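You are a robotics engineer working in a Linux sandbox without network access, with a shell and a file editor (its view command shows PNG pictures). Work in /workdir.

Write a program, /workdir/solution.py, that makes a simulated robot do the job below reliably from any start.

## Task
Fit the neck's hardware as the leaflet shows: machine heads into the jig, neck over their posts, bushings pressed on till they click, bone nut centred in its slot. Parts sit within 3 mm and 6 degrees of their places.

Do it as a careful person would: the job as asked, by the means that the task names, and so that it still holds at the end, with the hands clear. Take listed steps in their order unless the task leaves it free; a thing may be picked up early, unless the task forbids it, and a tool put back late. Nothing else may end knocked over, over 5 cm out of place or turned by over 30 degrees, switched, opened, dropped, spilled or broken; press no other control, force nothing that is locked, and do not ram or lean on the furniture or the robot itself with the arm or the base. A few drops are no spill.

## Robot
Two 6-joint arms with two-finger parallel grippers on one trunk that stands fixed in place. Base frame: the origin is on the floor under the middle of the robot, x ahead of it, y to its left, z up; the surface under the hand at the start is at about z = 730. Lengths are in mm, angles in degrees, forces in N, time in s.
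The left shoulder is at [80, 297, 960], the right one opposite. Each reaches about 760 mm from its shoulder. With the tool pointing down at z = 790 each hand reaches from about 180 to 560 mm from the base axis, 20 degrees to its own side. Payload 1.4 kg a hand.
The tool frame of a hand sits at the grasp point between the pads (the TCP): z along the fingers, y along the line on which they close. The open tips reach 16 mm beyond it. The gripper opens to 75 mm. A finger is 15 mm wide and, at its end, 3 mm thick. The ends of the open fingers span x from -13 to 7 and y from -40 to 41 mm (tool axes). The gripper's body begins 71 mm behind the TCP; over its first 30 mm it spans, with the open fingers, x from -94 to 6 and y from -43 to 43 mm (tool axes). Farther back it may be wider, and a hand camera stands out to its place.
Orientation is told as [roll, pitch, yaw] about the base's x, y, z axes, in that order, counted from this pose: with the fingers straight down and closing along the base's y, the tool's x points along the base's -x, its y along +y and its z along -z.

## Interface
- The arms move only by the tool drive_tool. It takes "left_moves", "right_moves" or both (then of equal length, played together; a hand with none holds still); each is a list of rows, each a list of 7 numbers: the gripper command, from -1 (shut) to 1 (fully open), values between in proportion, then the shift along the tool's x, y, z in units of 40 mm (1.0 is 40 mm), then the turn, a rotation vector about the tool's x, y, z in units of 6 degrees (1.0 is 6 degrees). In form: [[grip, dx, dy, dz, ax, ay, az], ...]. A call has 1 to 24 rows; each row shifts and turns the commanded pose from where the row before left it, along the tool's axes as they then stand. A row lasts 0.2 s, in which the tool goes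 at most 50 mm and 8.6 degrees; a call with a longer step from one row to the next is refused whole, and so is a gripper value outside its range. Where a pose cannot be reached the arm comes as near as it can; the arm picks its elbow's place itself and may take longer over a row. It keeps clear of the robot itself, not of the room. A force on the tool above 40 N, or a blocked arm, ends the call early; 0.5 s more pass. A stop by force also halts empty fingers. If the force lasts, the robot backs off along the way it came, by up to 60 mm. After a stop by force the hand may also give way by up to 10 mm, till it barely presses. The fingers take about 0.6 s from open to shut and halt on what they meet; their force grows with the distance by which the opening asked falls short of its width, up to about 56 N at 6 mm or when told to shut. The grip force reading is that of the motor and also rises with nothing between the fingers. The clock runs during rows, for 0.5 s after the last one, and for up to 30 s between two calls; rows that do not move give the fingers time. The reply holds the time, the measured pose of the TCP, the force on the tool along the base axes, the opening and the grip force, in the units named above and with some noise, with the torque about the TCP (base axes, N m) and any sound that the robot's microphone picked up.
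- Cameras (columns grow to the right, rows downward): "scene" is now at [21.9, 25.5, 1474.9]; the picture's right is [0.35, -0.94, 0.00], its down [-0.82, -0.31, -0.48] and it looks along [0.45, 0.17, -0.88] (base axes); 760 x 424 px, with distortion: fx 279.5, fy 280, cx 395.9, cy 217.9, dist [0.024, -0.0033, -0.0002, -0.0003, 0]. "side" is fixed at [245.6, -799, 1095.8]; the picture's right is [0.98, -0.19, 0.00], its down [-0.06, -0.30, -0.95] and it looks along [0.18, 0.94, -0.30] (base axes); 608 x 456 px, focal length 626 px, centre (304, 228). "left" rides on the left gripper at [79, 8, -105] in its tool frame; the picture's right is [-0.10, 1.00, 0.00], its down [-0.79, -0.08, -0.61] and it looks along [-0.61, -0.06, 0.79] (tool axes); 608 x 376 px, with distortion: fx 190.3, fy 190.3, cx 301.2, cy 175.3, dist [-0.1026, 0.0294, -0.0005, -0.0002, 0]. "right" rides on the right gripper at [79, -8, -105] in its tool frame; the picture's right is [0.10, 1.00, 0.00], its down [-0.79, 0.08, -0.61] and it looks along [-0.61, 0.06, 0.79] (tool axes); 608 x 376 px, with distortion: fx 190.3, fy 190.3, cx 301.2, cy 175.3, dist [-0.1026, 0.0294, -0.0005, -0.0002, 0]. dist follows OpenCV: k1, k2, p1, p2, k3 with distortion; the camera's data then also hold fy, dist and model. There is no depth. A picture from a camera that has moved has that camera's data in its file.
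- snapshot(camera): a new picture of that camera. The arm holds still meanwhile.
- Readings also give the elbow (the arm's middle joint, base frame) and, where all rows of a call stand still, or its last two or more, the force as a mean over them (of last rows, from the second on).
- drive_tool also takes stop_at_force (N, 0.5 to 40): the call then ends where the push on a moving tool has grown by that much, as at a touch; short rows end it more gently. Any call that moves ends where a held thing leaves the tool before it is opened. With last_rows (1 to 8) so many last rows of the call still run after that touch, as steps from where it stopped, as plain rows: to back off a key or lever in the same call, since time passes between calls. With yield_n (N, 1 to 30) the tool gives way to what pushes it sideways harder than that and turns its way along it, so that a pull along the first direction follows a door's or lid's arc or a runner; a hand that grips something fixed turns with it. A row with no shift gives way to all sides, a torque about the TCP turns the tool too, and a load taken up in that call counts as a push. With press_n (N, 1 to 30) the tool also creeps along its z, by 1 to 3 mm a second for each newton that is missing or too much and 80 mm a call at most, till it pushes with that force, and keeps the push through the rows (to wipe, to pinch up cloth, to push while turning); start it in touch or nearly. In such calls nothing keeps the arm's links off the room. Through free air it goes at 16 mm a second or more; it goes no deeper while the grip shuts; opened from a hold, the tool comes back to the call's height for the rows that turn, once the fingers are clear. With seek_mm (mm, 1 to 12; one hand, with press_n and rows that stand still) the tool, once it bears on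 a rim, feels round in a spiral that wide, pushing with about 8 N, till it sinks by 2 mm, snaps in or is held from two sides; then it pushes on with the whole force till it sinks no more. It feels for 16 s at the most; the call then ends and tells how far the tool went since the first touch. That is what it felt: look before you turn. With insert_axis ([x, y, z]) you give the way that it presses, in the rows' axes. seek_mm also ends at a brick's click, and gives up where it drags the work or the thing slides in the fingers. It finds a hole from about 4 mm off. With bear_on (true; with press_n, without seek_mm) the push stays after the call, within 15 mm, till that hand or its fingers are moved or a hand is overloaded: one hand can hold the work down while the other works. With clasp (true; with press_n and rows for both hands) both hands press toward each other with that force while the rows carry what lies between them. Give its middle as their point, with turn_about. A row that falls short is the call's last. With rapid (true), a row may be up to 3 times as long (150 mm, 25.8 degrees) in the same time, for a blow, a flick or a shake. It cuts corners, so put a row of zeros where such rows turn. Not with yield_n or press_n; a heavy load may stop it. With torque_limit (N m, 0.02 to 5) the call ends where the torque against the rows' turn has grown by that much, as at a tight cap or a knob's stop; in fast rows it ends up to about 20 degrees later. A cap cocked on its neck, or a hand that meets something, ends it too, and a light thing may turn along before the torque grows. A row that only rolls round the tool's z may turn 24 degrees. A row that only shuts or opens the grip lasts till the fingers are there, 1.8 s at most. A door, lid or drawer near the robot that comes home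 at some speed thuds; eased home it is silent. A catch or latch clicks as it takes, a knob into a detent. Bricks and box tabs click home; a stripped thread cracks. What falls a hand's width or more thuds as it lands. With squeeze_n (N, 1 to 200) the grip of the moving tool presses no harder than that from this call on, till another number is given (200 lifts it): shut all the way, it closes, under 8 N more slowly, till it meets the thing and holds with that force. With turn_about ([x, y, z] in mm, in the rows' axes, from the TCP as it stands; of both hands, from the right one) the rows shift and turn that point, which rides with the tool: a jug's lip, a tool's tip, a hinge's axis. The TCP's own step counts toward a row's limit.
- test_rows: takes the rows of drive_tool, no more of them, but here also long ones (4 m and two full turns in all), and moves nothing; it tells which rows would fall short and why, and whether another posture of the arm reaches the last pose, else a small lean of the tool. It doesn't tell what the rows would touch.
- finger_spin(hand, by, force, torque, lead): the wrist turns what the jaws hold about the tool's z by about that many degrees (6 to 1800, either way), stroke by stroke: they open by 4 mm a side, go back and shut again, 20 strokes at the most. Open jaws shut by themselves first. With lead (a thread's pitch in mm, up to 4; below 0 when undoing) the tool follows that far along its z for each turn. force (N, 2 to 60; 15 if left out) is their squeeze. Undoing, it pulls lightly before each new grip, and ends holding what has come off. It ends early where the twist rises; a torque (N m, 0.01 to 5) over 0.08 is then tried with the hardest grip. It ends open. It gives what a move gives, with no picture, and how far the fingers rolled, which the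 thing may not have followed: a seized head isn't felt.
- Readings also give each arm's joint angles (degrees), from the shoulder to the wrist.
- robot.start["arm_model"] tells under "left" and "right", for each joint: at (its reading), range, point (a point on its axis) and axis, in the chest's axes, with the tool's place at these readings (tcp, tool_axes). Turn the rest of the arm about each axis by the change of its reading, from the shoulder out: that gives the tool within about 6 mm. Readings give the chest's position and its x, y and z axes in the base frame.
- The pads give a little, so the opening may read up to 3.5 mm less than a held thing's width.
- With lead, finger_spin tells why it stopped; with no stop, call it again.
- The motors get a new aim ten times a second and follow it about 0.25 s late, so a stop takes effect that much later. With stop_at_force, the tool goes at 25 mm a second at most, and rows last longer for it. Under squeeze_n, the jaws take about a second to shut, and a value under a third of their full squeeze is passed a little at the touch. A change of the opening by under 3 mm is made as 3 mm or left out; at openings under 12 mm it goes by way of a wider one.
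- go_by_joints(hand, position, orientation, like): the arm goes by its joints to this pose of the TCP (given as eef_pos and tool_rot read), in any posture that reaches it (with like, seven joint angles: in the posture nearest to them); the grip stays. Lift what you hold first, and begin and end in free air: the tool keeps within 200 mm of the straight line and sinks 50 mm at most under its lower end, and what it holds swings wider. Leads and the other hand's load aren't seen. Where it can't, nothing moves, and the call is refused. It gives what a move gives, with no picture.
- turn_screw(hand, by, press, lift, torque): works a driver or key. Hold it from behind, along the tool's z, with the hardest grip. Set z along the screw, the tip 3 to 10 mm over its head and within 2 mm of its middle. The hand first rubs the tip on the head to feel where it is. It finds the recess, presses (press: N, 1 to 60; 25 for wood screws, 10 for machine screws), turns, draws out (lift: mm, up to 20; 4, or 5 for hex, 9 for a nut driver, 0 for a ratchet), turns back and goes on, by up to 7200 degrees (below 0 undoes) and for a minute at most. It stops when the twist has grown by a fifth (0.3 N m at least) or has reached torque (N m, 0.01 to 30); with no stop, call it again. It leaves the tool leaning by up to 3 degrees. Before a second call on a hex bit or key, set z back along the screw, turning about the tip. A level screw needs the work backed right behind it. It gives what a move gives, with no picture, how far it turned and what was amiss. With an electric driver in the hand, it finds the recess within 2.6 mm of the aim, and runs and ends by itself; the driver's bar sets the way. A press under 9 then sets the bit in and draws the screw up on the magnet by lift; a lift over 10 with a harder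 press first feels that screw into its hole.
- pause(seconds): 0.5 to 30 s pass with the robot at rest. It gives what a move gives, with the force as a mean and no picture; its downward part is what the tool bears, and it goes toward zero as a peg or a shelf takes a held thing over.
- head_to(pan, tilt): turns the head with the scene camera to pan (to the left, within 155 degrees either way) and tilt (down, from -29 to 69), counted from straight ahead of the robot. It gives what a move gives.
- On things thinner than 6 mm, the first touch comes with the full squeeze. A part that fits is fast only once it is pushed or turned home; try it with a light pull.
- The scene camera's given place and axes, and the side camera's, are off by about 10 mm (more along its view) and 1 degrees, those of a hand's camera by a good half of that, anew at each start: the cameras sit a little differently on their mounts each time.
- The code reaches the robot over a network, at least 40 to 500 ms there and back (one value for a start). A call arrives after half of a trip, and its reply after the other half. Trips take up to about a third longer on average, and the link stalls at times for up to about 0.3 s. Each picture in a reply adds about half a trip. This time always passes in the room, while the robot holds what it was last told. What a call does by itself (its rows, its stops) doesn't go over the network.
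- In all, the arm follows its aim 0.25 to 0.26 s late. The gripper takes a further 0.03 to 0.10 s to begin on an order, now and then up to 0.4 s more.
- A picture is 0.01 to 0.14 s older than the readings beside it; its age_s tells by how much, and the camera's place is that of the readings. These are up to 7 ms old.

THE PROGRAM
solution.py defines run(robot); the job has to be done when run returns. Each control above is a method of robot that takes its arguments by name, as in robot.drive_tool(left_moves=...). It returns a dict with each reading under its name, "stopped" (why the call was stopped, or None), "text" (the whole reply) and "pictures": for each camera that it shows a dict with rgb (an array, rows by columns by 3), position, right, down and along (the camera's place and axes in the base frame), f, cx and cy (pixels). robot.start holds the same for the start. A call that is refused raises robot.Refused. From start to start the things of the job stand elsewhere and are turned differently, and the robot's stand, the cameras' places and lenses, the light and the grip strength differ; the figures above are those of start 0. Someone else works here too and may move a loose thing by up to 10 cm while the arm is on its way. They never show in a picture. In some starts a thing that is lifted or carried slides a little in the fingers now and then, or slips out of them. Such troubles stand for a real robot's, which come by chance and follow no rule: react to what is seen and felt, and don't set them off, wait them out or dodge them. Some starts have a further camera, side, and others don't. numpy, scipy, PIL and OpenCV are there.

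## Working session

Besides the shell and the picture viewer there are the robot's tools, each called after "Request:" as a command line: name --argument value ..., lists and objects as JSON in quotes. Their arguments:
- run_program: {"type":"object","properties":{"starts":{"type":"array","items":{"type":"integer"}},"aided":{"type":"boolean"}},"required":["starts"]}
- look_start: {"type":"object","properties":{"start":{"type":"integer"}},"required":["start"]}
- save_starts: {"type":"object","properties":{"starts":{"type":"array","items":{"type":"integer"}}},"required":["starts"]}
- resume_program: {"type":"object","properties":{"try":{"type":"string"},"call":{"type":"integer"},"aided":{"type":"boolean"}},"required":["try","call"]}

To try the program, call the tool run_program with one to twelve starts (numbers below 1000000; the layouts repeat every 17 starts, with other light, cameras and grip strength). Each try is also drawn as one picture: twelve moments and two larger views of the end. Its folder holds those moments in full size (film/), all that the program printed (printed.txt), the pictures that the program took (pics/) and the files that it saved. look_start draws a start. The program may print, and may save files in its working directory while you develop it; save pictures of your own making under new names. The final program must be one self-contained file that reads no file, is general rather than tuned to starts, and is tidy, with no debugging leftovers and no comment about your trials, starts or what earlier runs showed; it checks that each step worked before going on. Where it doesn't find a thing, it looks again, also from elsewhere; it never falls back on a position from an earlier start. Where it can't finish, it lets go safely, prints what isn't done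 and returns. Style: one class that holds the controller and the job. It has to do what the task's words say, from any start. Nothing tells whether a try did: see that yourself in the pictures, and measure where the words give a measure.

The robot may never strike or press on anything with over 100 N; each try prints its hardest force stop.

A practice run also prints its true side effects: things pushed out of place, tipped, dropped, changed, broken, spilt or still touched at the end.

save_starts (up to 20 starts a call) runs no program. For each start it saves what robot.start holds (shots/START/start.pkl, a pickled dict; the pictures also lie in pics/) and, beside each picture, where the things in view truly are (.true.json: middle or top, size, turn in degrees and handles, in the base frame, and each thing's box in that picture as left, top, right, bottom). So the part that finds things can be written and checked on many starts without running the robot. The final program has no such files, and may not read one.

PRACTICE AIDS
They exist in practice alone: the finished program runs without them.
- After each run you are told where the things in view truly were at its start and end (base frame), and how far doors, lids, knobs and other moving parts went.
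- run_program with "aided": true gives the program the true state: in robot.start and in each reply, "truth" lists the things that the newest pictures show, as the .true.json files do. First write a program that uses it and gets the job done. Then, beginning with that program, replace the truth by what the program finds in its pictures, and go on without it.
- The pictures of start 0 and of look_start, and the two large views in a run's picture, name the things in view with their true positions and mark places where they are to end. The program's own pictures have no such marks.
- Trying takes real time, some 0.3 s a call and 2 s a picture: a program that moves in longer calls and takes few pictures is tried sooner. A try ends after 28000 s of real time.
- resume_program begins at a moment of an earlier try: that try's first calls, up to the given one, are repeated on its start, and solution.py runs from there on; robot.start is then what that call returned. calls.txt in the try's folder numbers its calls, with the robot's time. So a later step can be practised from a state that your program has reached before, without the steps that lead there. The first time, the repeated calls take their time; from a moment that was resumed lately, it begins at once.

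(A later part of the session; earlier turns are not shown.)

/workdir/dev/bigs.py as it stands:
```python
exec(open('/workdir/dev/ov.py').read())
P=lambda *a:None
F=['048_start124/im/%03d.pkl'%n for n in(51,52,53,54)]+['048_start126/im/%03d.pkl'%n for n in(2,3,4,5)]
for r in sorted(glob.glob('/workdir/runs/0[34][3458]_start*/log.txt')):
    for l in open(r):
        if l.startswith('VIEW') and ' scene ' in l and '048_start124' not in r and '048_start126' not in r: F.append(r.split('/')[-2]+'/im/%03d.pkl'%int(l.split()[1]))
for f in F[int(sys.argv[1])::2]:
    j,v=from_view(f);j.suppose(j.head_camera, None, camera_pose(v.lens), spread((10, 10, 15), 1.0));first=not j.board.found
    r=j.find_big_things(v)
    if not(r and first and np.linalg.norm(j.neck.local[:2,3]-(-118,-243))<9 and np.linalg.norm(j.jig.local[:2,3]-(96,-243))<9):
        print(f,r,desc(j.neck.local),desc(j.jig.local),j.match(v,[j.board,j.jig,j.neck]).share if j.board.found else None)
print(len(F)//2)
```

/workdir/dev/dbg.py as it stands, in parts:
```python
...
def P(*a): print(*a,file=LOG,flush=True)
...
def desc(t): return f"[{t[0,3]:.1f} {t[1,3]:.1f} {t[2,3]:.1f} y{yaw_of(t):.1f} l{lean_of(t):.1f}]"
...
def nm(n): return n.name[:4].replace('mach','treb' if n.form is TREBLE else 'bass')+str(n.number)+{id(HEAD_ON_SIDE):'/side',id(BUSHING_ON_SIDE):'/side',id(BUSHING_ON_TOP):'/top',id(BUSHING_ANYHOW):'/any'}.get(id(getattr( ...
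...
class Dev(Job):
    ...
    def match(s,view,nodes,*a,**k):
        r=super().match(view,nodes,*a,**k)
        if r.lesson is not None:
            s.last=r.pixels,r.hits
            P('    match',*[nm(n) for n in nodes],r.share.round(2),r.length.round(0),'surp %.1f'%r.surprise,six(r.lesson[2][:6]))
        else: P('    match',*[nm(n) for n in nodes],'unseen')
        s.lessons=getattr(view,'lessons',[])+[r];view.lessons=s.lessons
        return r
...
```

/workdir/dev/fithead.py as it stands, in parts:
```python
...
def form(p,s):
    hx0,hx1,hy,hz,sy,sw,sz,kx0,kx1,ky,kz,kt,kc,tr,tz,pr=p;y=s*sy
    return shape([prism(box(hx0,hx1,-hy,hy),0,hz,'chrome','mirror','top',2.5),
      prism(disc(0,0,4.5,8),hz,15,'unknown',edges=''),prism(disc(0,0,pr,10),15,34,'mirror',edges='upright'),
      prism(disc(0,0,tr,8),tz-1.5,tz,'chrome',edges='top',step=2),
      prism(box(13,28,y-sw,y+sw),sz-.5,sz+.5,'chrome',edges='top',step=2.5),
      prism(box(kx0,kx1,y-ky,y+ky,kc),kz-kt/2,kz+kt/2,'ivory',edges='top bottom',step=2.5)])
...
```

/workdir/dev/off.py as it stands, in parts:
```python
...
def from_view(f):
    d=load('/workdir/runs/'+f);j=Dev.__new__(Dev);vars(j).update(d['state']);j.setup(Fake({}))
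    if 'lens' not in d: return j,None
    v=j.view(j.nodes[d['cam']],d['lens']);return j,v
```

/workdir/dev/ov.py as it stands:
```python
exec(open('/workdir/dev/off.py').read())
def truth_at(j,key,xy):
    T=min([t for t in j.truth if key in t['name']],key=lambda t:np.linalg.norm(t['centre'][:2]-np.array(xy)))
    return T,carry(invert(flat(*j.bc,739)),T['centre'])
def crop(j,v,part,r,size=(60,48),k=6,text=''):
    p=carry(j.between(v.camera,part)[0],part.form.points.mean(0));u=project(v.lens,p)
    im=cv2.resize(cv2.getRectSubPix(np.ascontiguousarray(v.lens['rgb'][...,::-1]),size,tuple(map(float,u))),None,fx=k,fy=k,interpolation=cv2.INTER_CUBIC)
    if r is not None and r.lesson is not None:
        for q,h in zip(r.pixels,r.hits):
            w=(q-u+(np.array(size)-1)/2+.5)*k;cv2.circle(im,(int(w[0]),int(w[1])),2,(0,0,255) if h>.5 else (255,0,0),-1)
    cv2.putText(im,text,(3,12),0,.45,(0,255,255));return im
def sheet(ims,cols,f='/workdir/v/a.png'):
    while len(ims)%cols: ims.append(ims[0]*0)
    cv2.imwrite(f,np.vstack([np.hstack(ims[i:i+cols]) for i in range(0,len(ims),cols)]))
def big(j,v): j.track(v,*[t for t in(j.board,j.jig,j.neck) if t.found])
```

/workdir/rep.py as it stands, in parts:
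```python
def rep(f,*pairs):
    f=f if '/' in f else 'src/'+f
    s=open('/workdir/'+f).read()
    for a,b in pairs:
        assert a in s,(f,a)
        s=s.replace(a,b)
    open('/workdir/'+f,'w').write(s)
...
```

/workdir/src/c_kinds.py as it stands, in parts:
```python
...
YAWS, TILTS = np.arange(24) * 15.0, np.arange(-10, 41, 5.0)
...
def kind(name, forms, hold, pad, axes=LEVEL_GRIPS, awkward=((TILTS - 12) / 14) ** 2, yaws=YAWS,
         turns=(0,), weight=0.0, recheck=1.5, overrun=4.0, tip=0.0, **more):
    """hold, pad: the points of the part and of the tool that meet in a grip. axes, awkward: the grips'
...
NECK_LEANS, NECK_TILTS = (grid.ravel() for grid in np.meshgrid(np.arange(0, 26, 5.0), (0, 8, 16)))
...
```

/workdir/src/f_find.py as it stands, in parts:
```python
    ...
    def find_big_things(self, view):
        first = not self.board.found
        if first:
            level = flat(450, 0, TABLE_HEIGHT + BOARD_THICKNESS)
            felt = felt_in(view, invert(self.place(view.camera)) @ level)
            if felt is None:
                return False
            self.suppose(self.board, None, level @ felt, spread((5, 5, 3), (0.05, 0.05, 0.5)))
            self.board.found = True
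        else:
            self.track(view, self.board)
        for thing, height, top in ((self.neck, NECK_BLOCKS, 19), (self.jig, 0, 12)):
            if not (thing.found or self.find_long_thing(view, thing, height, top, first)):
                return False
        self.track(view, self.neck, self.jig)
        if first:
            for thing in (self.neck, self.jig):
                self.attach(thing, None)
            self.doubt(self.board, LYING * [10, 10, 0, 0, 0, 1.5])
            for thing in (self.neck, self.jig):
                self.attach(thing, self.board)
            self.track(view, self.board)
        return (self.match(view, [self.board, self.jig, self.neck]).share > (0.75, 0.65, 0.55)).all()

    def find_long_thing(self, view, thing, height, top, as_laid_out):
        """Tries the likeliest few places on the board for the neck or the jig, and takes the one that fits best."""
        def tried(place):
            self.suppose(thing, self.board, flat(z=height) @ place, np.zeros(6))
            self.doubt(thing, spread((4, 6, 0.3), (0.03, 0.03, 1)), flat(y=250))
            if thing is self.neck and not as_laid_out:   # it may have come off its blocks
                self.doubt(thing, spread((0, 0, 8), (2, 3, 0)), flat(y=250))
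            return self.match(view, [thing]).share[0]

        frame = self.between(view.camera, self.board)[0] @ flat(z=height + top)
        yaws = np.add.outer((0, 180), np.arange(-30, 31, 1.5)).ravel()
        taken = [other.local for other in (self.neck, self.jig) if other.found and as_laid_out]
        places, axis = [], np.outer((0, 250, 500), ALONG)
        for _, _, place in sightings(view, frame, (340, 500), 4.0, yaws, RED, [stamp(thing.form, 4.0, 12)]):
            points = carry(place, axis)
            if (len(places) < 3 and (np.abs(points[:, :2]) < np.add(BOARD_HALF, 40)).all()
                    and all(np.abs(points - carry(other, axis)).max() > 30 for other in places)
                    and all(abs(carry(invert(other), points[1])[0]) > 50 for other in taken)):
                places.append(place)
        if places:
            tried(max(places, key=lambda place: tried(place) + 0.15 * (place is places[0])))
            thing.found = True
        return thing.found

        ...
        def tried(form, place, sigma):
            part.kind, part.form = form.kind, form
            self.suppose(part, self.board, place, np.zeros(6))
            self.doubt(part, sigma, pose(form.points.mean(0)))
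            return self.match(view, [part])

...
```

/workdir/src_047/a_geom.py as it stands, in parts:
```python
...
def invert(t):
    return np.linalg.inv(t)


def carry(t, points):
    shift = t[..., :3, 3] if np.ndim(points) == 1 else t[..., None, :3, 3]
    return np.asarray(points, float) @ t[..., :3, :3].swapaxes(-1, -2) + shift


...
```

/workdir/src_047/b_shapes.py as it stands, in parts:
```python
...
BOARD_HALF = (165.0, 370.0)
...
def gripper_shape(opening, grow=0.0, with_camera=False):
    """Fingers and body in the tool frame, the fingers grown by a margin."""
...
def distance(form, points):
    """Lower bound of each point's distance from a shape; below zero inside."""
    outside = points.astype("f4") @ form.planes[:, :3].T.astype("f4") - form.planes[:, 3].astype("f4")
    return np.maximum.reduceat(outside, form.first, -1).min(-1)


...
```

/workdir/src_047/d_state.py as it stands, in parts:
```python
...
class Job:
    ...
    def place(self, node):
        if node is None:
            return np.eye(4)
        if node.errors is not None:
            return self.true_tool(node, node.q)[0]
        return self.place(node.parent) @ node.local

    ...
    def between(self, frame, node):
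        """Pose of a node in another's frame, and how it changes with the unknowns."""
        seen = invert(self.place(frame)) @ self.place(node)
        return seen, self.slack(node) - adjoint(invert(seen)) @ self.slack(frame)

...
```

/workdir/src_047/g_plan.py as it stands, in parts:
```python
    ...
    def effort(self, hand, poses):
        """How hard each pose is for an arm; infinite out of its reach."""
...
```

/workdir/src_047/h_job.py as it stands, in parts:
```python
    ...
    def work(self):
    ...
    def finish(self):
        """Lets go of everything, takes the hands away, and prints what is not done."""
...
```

View /workdir/v/a.png

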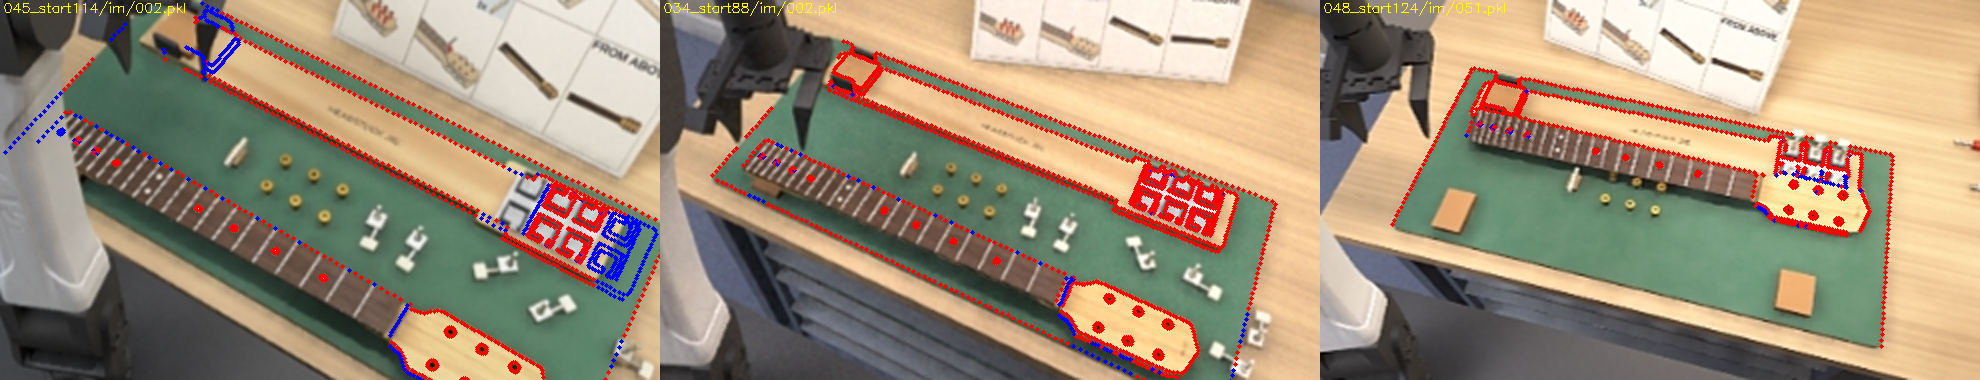

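```bash
cd /workdir && cat > /tmp/e.py <<'E'
import sys;sys.path.insert(0,'/workdir')
from rep import *
rep('src/f_find.py',("if (len(places) < 3 and (np.abs","if (len(places) < (1 if as_laid_out else 10) and (np.abs"),
("            return self.match(view, [thing]).share[0]\n","            result = self.match(view, [thing])\n            return result.share[0] * result.length[0] ** 0.4\n"),
("tried(max(places, key=lambda place: tried(place) + 0.15 * (place is places[0])))","tried(max(places, key=tried))"),
("np.add(BOARD_HALF, 40)","np.add(BOARD_HALF, 30)"))
E
python /tmp/e.py
sed -i 's/    if not(r and first/    if first and r: print("S",*j.match(v,[j.board,j.jig,j.neck]).share.round(2),file=open("\/tmp\/shares.txt","a"))\n    if not(r and first/' dev/bigs.py; rm -f /tmp/shares.txt
export OMP_NUM_THREADS=1 OPENBLAS_NUM_THREADS=1; (timeout 560 python dev/bigs.py 0 > /tmp/s0.txt 2>&1 &) ; timeout 560 python dev/bigs.py 1 > /tmp/s1.txt 2>&1; sleep 12; cat /tmp/s0.txt /tmp/s1.txt; python -c "
import numpy as np
a=np.loadtxt('/tmp/shares.txt',usecols=(1,2,3));print(len(a));print(np.sort(a,0)[:8].T)"; grep -h -A3 "^VIEW 2 scene" runs/02[6-9]*/log.txt | grep "boar5 jig6 neck7" | tr -d '[]' | awk '{print $6}' | sort -n | head -5
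```

```text
048_start124/im/051.pkl True [22.3 -250.9 21.7 y-1.2 l8.2] [96.4 -243.2 -0.1 y0.0 l0.0] [1.   0.95 0.89]
048_start124/im/053.pkl False [19.8 -251.2 18.0 y2.0 l1.9] [96.4 -243.2 -0.1 y0.0 l0.0] [1.   0.62 0.47]
034_start88/im/002.pkl True [-120.4 -243.1 14.0 y0.0 l0.0] [80.9 -243.4 0.0 y-1.2 l0.0] [0.9  0.99 0.89]
034_start91/im/098.pkl True [-90.8 -239.4 14.8 y0.9 l0.4] [96.2 -243.6 -0.1 y0.1 l0.0] [0.99 0.96 0.86]
33
048_start124/im/052.pkl True [22.4 -250.8 22.1 y-1.1 l8.0] [96.4 -243.2 -0.1 y0.0 l0.0] [1.   0.95 0.88]
048_start124/im/054.pkl True [22.8 -251.7 19.4 y-0.9 l6.4] [96.4 -243.2 -0.1 y0.0 l0.0] [1.   0.93 0.88]
034_start91/im/104.pkl True [-81.3 -240.1 12.6 y-1.2 l17.3] [96.0 -243.5 -0.0 y0.1 l0.0] [0.99 0.96 0.9 ]
045_start114/im/060.pkl True [-109.5 -240.5 17.2 y3.9 l1.1] [96.0 -243.3 0.0 y0.0 l0.0] [0.92 0.97 0.77]
33
60
[[0.81 0.85 0.85 0.86 0.86 0.87 0.88 0.88]
 [0.93 0.94 0.95 0.95 0.95 0.95 0.95 0.96]
 [0.82 0.83 0.84 0.84 0.84 0.85 0.85 0.86]]
0.94
0.95
0.96
0.97
0.97
```

```bash
cd /workdir && sed -i 's/> (0.75, 0.65, 0.55))/> (0.75, 0.75, 0.55))/' src/f_find.py && cat > dev/r3.py <<'E'
CAND={348.0:'048_start124/im/c175.pkl',828.0:'048_start125/im/c386.pkl'}
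MAXSEARCH=10
MAXTROUBLE=8
_run=run
def run(robot):
    global RESUME
    RESUME=CAND[min(CAND,key=lambda t:abs(t-robot.start['time_s']))];_run(robot)
def script(j):
    j.troubles=j.searches=0
    j.work();j.finish();P('FINISHED')
E
python mk.py dev/r3.py
```

```text
(no output)
```

Request:
resume_program --try "048_start124" --call 175 --aided true

```text
start 124: the program ran to its end; ended at 394 s after 31 calls; force stops 0; side effects: none; picture: runs/049_start124/film.png
truly, at the start (base frame, mm): maple guitar neck middle [326.0, 97.0, 765.0], turned -90.0 degrees; treble machine head middle [420.0, 27.0, 757.0], turned -86.0 degrees; treble machine head middle [420.0, -24.0, 757.0], turned -95.0 degrees; treble machine head middle [420.0, -79.0, 757.0], turned -88.0 degrees; bass machine head middle [420.0, -130.0, 757.0], turned -86.0 degrees; bass machine head middle [420.0, -186.0, 757.0], turned -95.0 degrees; bass machine head middle [416.0, -267.0, 757.0], turned 98.0 degrees; bone string nut middle [423.0, 220.0, 752.0], turned -90.0 degrees; brass bushing middle [402.0, 162.0, 752.0], turned 90.0 degrees; brass bushing middle [402.0, 122.0, 752.0], turned 90.0 degrees; brass bushing middle [402.0, 82.0, 752.0], turned 90.0 degrees; brass bushing middle [444.0, 162.0, 752.0], turned 90.0 degrees; brass bushing middle [444.0, 122.0, 752.0], turned 90.0 degrees; brass bushing middle [444.0, 82.0, 752.0], turned 90.0 degrees; green job board middle [444.0, 100.0, 741.0], turned -90.0 degrees; headstock jig middle [540.0, 106.0, 758.0], turned -90.0 degrees
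truly, at the end (base frame, mm): maple guitar neck middle [475.0, 88.0, 762.0], turned -91.0 degrees; treble machine head middle [499.0, -145.0, 770.0], turned -91.0 degrees; treble machine head middle [498.0, -183.0, 770.0], turned -90.0 degrees; treble machine head middle [501.0, -108.0, 770.0], turned -90.0 degrees; bass machine head middle [577.0, -109.0, 772.0], turned -90.0 degrees; bass machine head middle [577.0, -145.0, 772.0], turned -90.0 degrees; bass machine head middle [577.0, -182.0, 772.0], turned -91.0 degrees; bone string nut middle [423.0, 220.0, 752.0], turned -90.0 degrees; brass bushing middle [402.0, 162.0, 752.0], turned 90.0 degrees; brass bushing middle [402.0, 122.0, 752.0], turned 90.0 degrees; brass bushing middle [402.0, 82.0, 752.0], turned 90.0 degrees; brass bushing middle [448.0, 162.0, 754.0], turned 89.0 degrees; brass bushing middle [444.0, 122.0, 752.0], turned 90.0 degrees; brass bushing middle [444.0, 82.0, 752.0], turned 90.0 degrees; white power plug middle [582.0, -414.0, 736.0], turned 91.0 degrees; yellow power plug middle [543.0, -449.0, 736.0], turned 92.0 degrees
gave up 'too much trouble: no way to carry a neck'
```

Request:
resume_program --try "048_start125" --call 386 --aided true

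```text
start 125: the program ran to its end; ended at 843 s after 9 calls; force stops 0; side effects: none; picture: runs/050_start125/film.png
truly, at the start (base frame, mm): maple guitar neck middle [326.0, 97.0, 765.0], turned -90.0 degrees; treble machine head middle [420.0, 27.0, 757.0], turned -86.0 degrees; treble machine head middle [420.0, -24.0, 757.0], turned -95.0 degrees; treble machine head middle [420.0, -79.0, 757.0], turned -88.0 degrees; bass machine head middle [420.0, -130.0, 757.0], turned -86.0 degrees; bass machine head middle [420.0, -186.0, 757.0], turned -95.0 degrees; bass machine head middle [373.0, -286.0, 753.0], turned 171.0 degrees; bone string nut middle [423.0, 220.0, 752.0], turned -90.0 degrees; brass bushing middle [402.0, 162.0, 752.0], turned 90.0 degrees; brass bushing middle [402.0, 122.0, 752.0], turned 90.0 degrees; brass bushing middle [402.0, 82.0, 752.0], turned 90.0 degrees; brass bushing middle [444.0, 162.0, 752.0], turned 90.0 degrees; brass bushing middle [444.0, 122.0, 752.0], turned 90.0 degrees; brass bushing middle [444.0, 82.0, 752.0], turned 90.0 degrees; green job board middle [444.0, 100.0, 741.0], turned -90.0 degrees; headstock jig middle [540.0, 106.0, 758.0], turned -90.0 degrees
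truly, at the end (base frame, mm): maple guitar neck middle [540.0, 97.0, 777.0], turned -90.0 degrees; treble machine head middle [504.0, -146.0, 772.0], turned -90.0 degrees; treble machine head middle [504.0, -182.0, 772.0], turned -90.0 degrees; treble machine head middle [503.0, -109.0, 772.0], turned -90.0 degrees; bass machine head middle [578.0, -108.0, 772.0], turned -90.0 degrees; bass machine head middle [578.0, -145.0, 772.0], turned -90.0 degrees; bass machine head middle [578.0, -183.0, 772.0], turned -90.0 degrees; bone string nut middle [423.0, 220.0, 752.0], turned -90.0 degrees; brass bushing middle [402.0, 162.0, 752.0], turned 90.0 degrees; brass bushing middle [520.0, -180.0, 778.0], turned 57.0 degrees; brass bushing middle [562.0, -106.0, 778.0], turned 61.0 degrees; brass bushing middle [496.0, 143.0, 745.0], turned 15.0 degrees; brass bushing middle [562.0, -180.0, 778.0], turned 58.0 degrees; brass bushing middle [562.0, -143.0, 778.0], turned 65.0 degrees; headstock jig middle [540.0, 106.0, 758.0], turned -90.0 degrees; green job board middle [444.0, 100.0, 741.0], turned -90.0 degrees
gave up no way to carry a bushing
```

```bash
cd /workdir && for r in 049_start124 050_start125; do echo == $r; grep -E "PLAN|TROUBLE|STANDUP|SETDOWN|SEARCH|choose.*True|bare|brass |outline|GAVE UP|CRASH|FINISHED|!!" runs/$r/log.txt | cut -c1-160 | head -24; done
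```

```text
== 049_start124
TROUBLE no way to carry a neck call 184 view 52
TROUBLE no way to carry a neck call 188 view 53
TROUBLE no way to carry a neck call 191 view 54
TROUBLE no way to carry a neck call 194 view 55
TROUBLE no way to carry a neck call 197 view 56
TROUBLE no way to carry a neck call 200 view 57
TROUBLE no way to carry a neck call 203 view 58
TROUBLE no way to carry a neck call 206 view 59
GAVE UP   File "solution.py", line 2037, in script
    j.work();j.finish();P('FINISHED')
    if s.troubles>=globals().get('MAXTROUBLE',99): raise KeyError('too much trouble: %s'%e)
== 050_start125
SEARCH [-7.63 43.37 82.01]
   brass bush19/any True [52.8 42.8 0.0 y0.0 l0.0] err [ 0.8 -0.2 -1. ] true bras [496.0, 143.0, 745.0] y15.0 l67
   brass bush19/any True [52.8 43.3 0.0 y0.0 l0.0] err [ 0.8  0.3 -1. ] true bras [496.0, 143.0, 745.0] y15.0 l67
STANDUP bush19/any [52.8 43.3 0.0 y0.0 l0.0] err [ 0.8  0.3 -1. ] true bras [496.0, 143.0, 745.0] y15.0 l67
STANDUP bush19/any [52.8 43.3 0.0 y0.0 l0.0] err [ 0.8  0.3 -1. ] true bras [496.0, 143.0, 745.0] y15.0 l67
STANDUP bush19/any [52.8 43.3 0.0 y0.0 l0.0] err [ 0.8  0.3 -1. ] true bras [496.0, 143.0, 745.0] y15.0 l67
STANDUP bush19/any [52.8 43.3 0.0 y0.0 l0.0] err [ 0.8  0.3 -1. ] true bras [496.0, 143.0, 745.0] y15.0 l67
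STANDUP bush19/any [52.8 43.3 0.0 y0.0 l0.0] err [ 0.8  0.3 -1. ] true bras [496.0, 143.0, 745.0] y15.0 l67
STANDUP bush19/any [52.8 43.3 0.0 y0.0 l0.0] err [ 0.8  0.3 -1. ] true bras [496.0, 143.0, 745.0] y15.0 l67
STANDUP bush19/any [52.8 43.3 0.0 y0.0 l0.0] err [ 0.8  0.3 -1. ] true bras [496.0, 143.0, 745.0] y15.0 l67
STANDUP bush19/any [52.8 43.3 0.0 y0.0 l0.0] err [ 0.8  0.3 -1. ] true bras [496.0, 143.0, 745.0] y15.0 l67
STANDUP bush19/any [52.8 43.3 0.0 y0.0 l0.0] err [ 0.8  0.3 -1. ] true bras [496.0, 143.0, 745.0] y15.0 l67
STANDUP bush19/any [52.8 43.3 0.0 y0.0 l0.0] err [ 0.8  0.3 -1. ] true bras [496.0, 143.0, 745.0] y15.0 l67
STANDUP bush19/any [52.8 43.3 0.0 y0.0 l0.0] err [ 0.8  0.3 -1. ] true bras [496.0, 143.0, 745.0] y15.0 l67
STANDUP bush19/any [52.8 43.3 0.0 y0.0 l0.0] err [ 0.8  0.3 -1. ] true bras [496.0, 143.0, 745.0] y15.0 l67
GAVE UP Traceback (most recent call last):
    j.work();j.finish();P('FINISHED')
```

```bash
cd /workdir && cat > /tmp/t.py <<'E'
exec(open('/workdir/dev/ov.py').read())
P=lambda *a:None
def why(j,part,poses):
    gripper=gripper_shape(part.opening, with_camera=True);corners=np.vstack([gripper.corners, gripper_shape(part.kind.width[1]).corners])
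    for thing in j.things:
        if thing is part: continue
        seen=invert(poses)@j.place(thing)
        a=distance(gripper,carry(seen,thing.form.points)).min(-1) if thing is not j.board else np.full(len(poses),99.);b=distance(thing.form,carry(invert(seen),corners)).min(-1)
        if (a<2.5).any() or (b<.5).any(): print('  ',nm(thing),desc(j.between(j.board,thing)[0]),a.round(1),b.round(1))
f=sorted(glob.glob('/workdir/runs/050_start125/im/c*.pkl'))[-1];j,_=from_view(f[14:]);b=[p for p in j.bushings if p.kind.tip][0]
print(TILTS);why(j,b,j.place(b)@b.kind.grips[0]);print([j.effort(h,j.place(b)@b.kind.grips[0]).round(1) for h in j.hands])
f=sorted(glob.glob('/workdir/runs/049_start124/im/c*.pkl'))[-1];j,_=from_view(f[14:]);b=j.neck;print(desc(b.local),b.opening,NECK_LEANS,NECK_TILTS)
why(j,b,j.place(b)@b.kind.grips[18]);print(j.effort(j.hands[0],j.place(b)@b.kind.grips[18]).round(1))
E
python /tmp/t.py; sed -n '/^def neck_shape/,/^def head_shape/p;/^def gripper_shape/,/^def cast/p' src/b_shapes.py; sed -n '/^FINGER = /,/^FINGER_FRONT/p' src/b_shapes.py
```

```text
[-10.  -5.   0.   5.  10.  15.  20.  25.  30.  35.  40.]
   jig6 [96.2 -243.1 -0.1 y0.1 l0.0] [-1.1 -1.  -0.9 -0.8 -0.7 -0.5 -0.5 -0.5 -0.5 -0.5 -0.5] [-2.  -2.3 -2.5 -2.7 -2.8 -2.9 -2.8 -2.7 -2.5 -2.1 -1.3]
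   neck7 [96.1 -243.5 26.1 y0.0 l0.2] [-6.7 -6.3 -5.8 -5.1 -4.3 -3.4 -2.4 -1.2  1.7  5.4  9.3] [ 2.   6.8  4.   1.3 -1.2 -3.5 -3.2 -0.3  2.8  6.   9.3]
[array([inf, 5.3, 1.3, 0.4, 0.3, 0.2, 0.2, 0.2, 0.2, 0.2, 0.2]), array([inf, inf, inf, inf, inf, inf, inf, inf, inf, inf, 9.7])]
[32.7 -252.3 13.1 y-0.2 l18.8] 57 [ 0.  5. 10. 15. 20. 25.  0.  5. 10. 15. 20. 25.  0.  5. 10. 15. 20. 25.] [ 0  0  0  0  0  0  8  8  8  8  8  8 16 16 16 16 16 16]
   boar5 [0.0 -0.0 0.0 y-0.0 l0.0] [99. 99. 99. 99. 99. 99. 99. 99. 99. 99. 99. 99. 99. 99. 99. 99. 99. 99.] [ 2.4  0.3 -1.6 -3.3 -4.4 -4.3  1.8 -0.3 -2.1 -3.8 -3.8 -4.3  1.4 -0.6 -2.5 -4.1 -4.  -4.1]
   bush20 [-0.3 -17.6 8.0 y0.0 l0.0] [-2.6 -2.4 -3.  -2.3 -3.8 -3.3 -2.4 -2.3 -3.  -2.4 -2.9 -2.8 -2.2 -2.4 -2.8 -2.4 -2.9 -2.7] [-0.7  0.6  1.7  2.1  3.9  5.6 -0.3 -0.7  0.6  1.7  2.2  4.2  1.2 -0.6 -0.5  0.7  1.3  2.5]
[0.7 0.7 0.8 0.8 0.9 1.  0.7 0.7 0.7 0.7 0.8 0.9 0.7 0.7 0.7 0.7 0.7 0.8]
def neck_shape():
    """Origin under the middle of the holes, y toward the heel."""
    stock = [(4, -78), (35, -62), (37, 58), (24, 72), (-24, 72), (-37, 58), (-35, -52), (-30, -68.5)]
    rims = "top bottom"
    solids = [
        prism(stock, 0, STOCK_THICKNESS, "maple", "maple side", rims, 4),
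        prism([(-24, 72), (24, 72), (21.5, 86), (-21.5, 86)], 0, STOCK_THICKNESS, "maple",
              "maple side", rims, 4),
        prism([(-21.5, 85.3), (21.5, 85.3), (28, 558.4), (-28, 558.4)], 8, 19, "maple side", edges=""),
        prism([(-21.55, 94.55), (21.55, 94.55), (28.05, 558.4), (-28.05, 558.4)], 19, 25, "rosewood",
              "rosewood side", "top", 8),
        prism(box(-21.6, 21.6, 85.2, 88.7), 19, 24.7, "rosewood", "rosewood side", rims, 4)]
    solids += [prism(disc(x, y, 5.0), STOCK_THICKNESS - 1, STOCK_THICKNESS + 0.02, "hole", edges="top")
               for x in (-POST_ROW, POST_ROW) for y in (-POST_PITCH, 0, POST_PITCH)]
    frets = 94.7 + 648.5 * (1 - 2 ** (-np.arange(23) / 12))
    solids += [prism(disc(0, frets[n - 1:n + 1].mean(), 3.2, 8), 24, 25.03, "bone", edges="top")
               for n in (3, 5, 7, 9, 15, 17, 19, 21)]
    return shape(solids)


def head_shape(shaft):
def gripper_shape(opening, grow=0.0, with_camera=False):
    """Fingers and body in the tool frame, the fingers grown by a margin."""
    outline = np.vstack([(FINGER_TIP, 2.6, -6.5, 0.2), FINGER, (-58, 28, -100, 3)])
    solids = [prism(box(-100, 8, -48, 48), -100, -58, "unknown", edges="")]
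    if with_camera:
        solids.append(prism(box(8, 106, -24, 24), -150, -102, "unknown", edges=""))
    for side in (-1, 1):
        for part in (outline[[0, 4, 6]], outline[[6, 10]], outline[10:]):
            points = [(x, side * (opening / 2 + y), z + grow) for z, outer, back, inner in part
                      for x in (FINGER_FRONT + grow, back - grow) for y in (inner - grow, outer + grow)]
            solids.append(hull(points, "unknown"))
    return shape(solids)


def cast(scene, origin, rays):
FINGER = np.array([
    (15, 2.79, -7.2, 0.20), (12, 3.46, -9.9, 0.19), (8, 4.23, -13.5, 0.20), (3, 5.13, -18.0, 0.20),
    (-3, 6.14, -23.0, 0.48), (-10, 7.41, -28.8, 0.81), (-18, 10.36, -35.1, 1.43),
    (-27, 14.23, -42.0, 2.04), (-36, 17.97, -48.8, 2.59), (-44, 21.32, -54.8, 3.07)])
FINGER_FRONT, FINGER_TIP = 5.85, 16.0
```

```bash
cd /workdir; ls; ls src dev; cat /tmp/t.py; wc -l src/*
```

```text
base.py
core.py
crop.py
dev
dump.py
fing.py
finger.pkl
fit1.py
fit2.py
g.pkl
geo.py
hv.pkl
kin.py
mk.py
mk.sh
mont.py
old
ortho.py
pics
plot.py
poses.pkl
poses2.pkl
rep.py
runs
shots
solution.py
src
src_026
src_028
src_033
src_035
src_044
src_047
src_old
start0
t.py
t2.py
tab.py
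v
vis.py
dev:
bare.py
bigs.py
brass.py
brass2.py
bush.py
collect.py
dbg.py
drop.py
edgestat.py
elbows.py
errs.py
fithead.py
fitshape.py
leans.py
leanset.py
n1.py
nuts.py
nuts2.py
nuts3.py
nuts4.py
nuts5.py
nuts6.py
off.py
onpost.py
ov.py
puts.py
r1.py
r2.py
r3.py
second.py
shares.py
side.py
sum.sh
surv.py
t1.py
when.py
x1.py
x2.py
x3.py
x4.py
x5.py
x6.py
y1.py
y2.py
y3.py
zoom.py

src:
a_geom.py
b_shapes.py
c_image.py
c_kinds.py
d_state.py
e_motion.py
f_find.py
g_plan.py
h_job.py
exec(open('/workdir/dev/ov.py').read())
P=lambda *a:None
def why(j,part,poses):
    gripper=gripper_shape(part.opening, with_camera=True);corners=np.vstack([gripper.corners, gripper_shape(part.kind.width[1]).corners])
    for thing in j.things:
        if thing is part: continue
        seen=invert(poses)@j.place(thing)
        a=distance(gripper,carry(seen,thing.form.points)).min(-1) if thing is not j.board else np.full(len(poses),99.);b=distance(thing.form,carry(invert(seen),corners)).min(-1)
        if (a<2.5).any() or (b<.5).any(): print('  ',nm(thing),desc(j.between(j.board,thing)[0]),a.round(1),b.round(1))
f=sorted(glob.glob('/workdir/runs/050_start125/im/c*.pkl'))[-1];j,_=from_view(f[14:]);b=[p for p in j.bushings if p.kind.tip][0]
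print(TILTS);why(j,b,j.place(b)@b.kind.grips[0]);print([j.effort(h,j.place(b)@b.kind.grips[0]).round(1) for h in j.hands])
f=sorted(glob.glob('/workdir/runs/049_start124/im/c*.pkl'))[-1];j,_=from_view(f[14:]);b=j.neck;print(desc(b.local),b.opening,NECK_LEANS,NECK_TILTS)
why(j,b,j.place(b)@b.kind.grips[18]);print(j.effort(j.hands[0],j.place(b)@b.kind.grips[18]).round(1))
  102 src/a_geom.py
  227 src/b_shapes.py
  206 src/c_image.py
   79 src/c_kinds.py
  277 src/d_state.py
  248 src/e_motion.py
  263 src/f_find.py
   96 src/g_plan.py
  375 src/h_job.py
 1873 total
```

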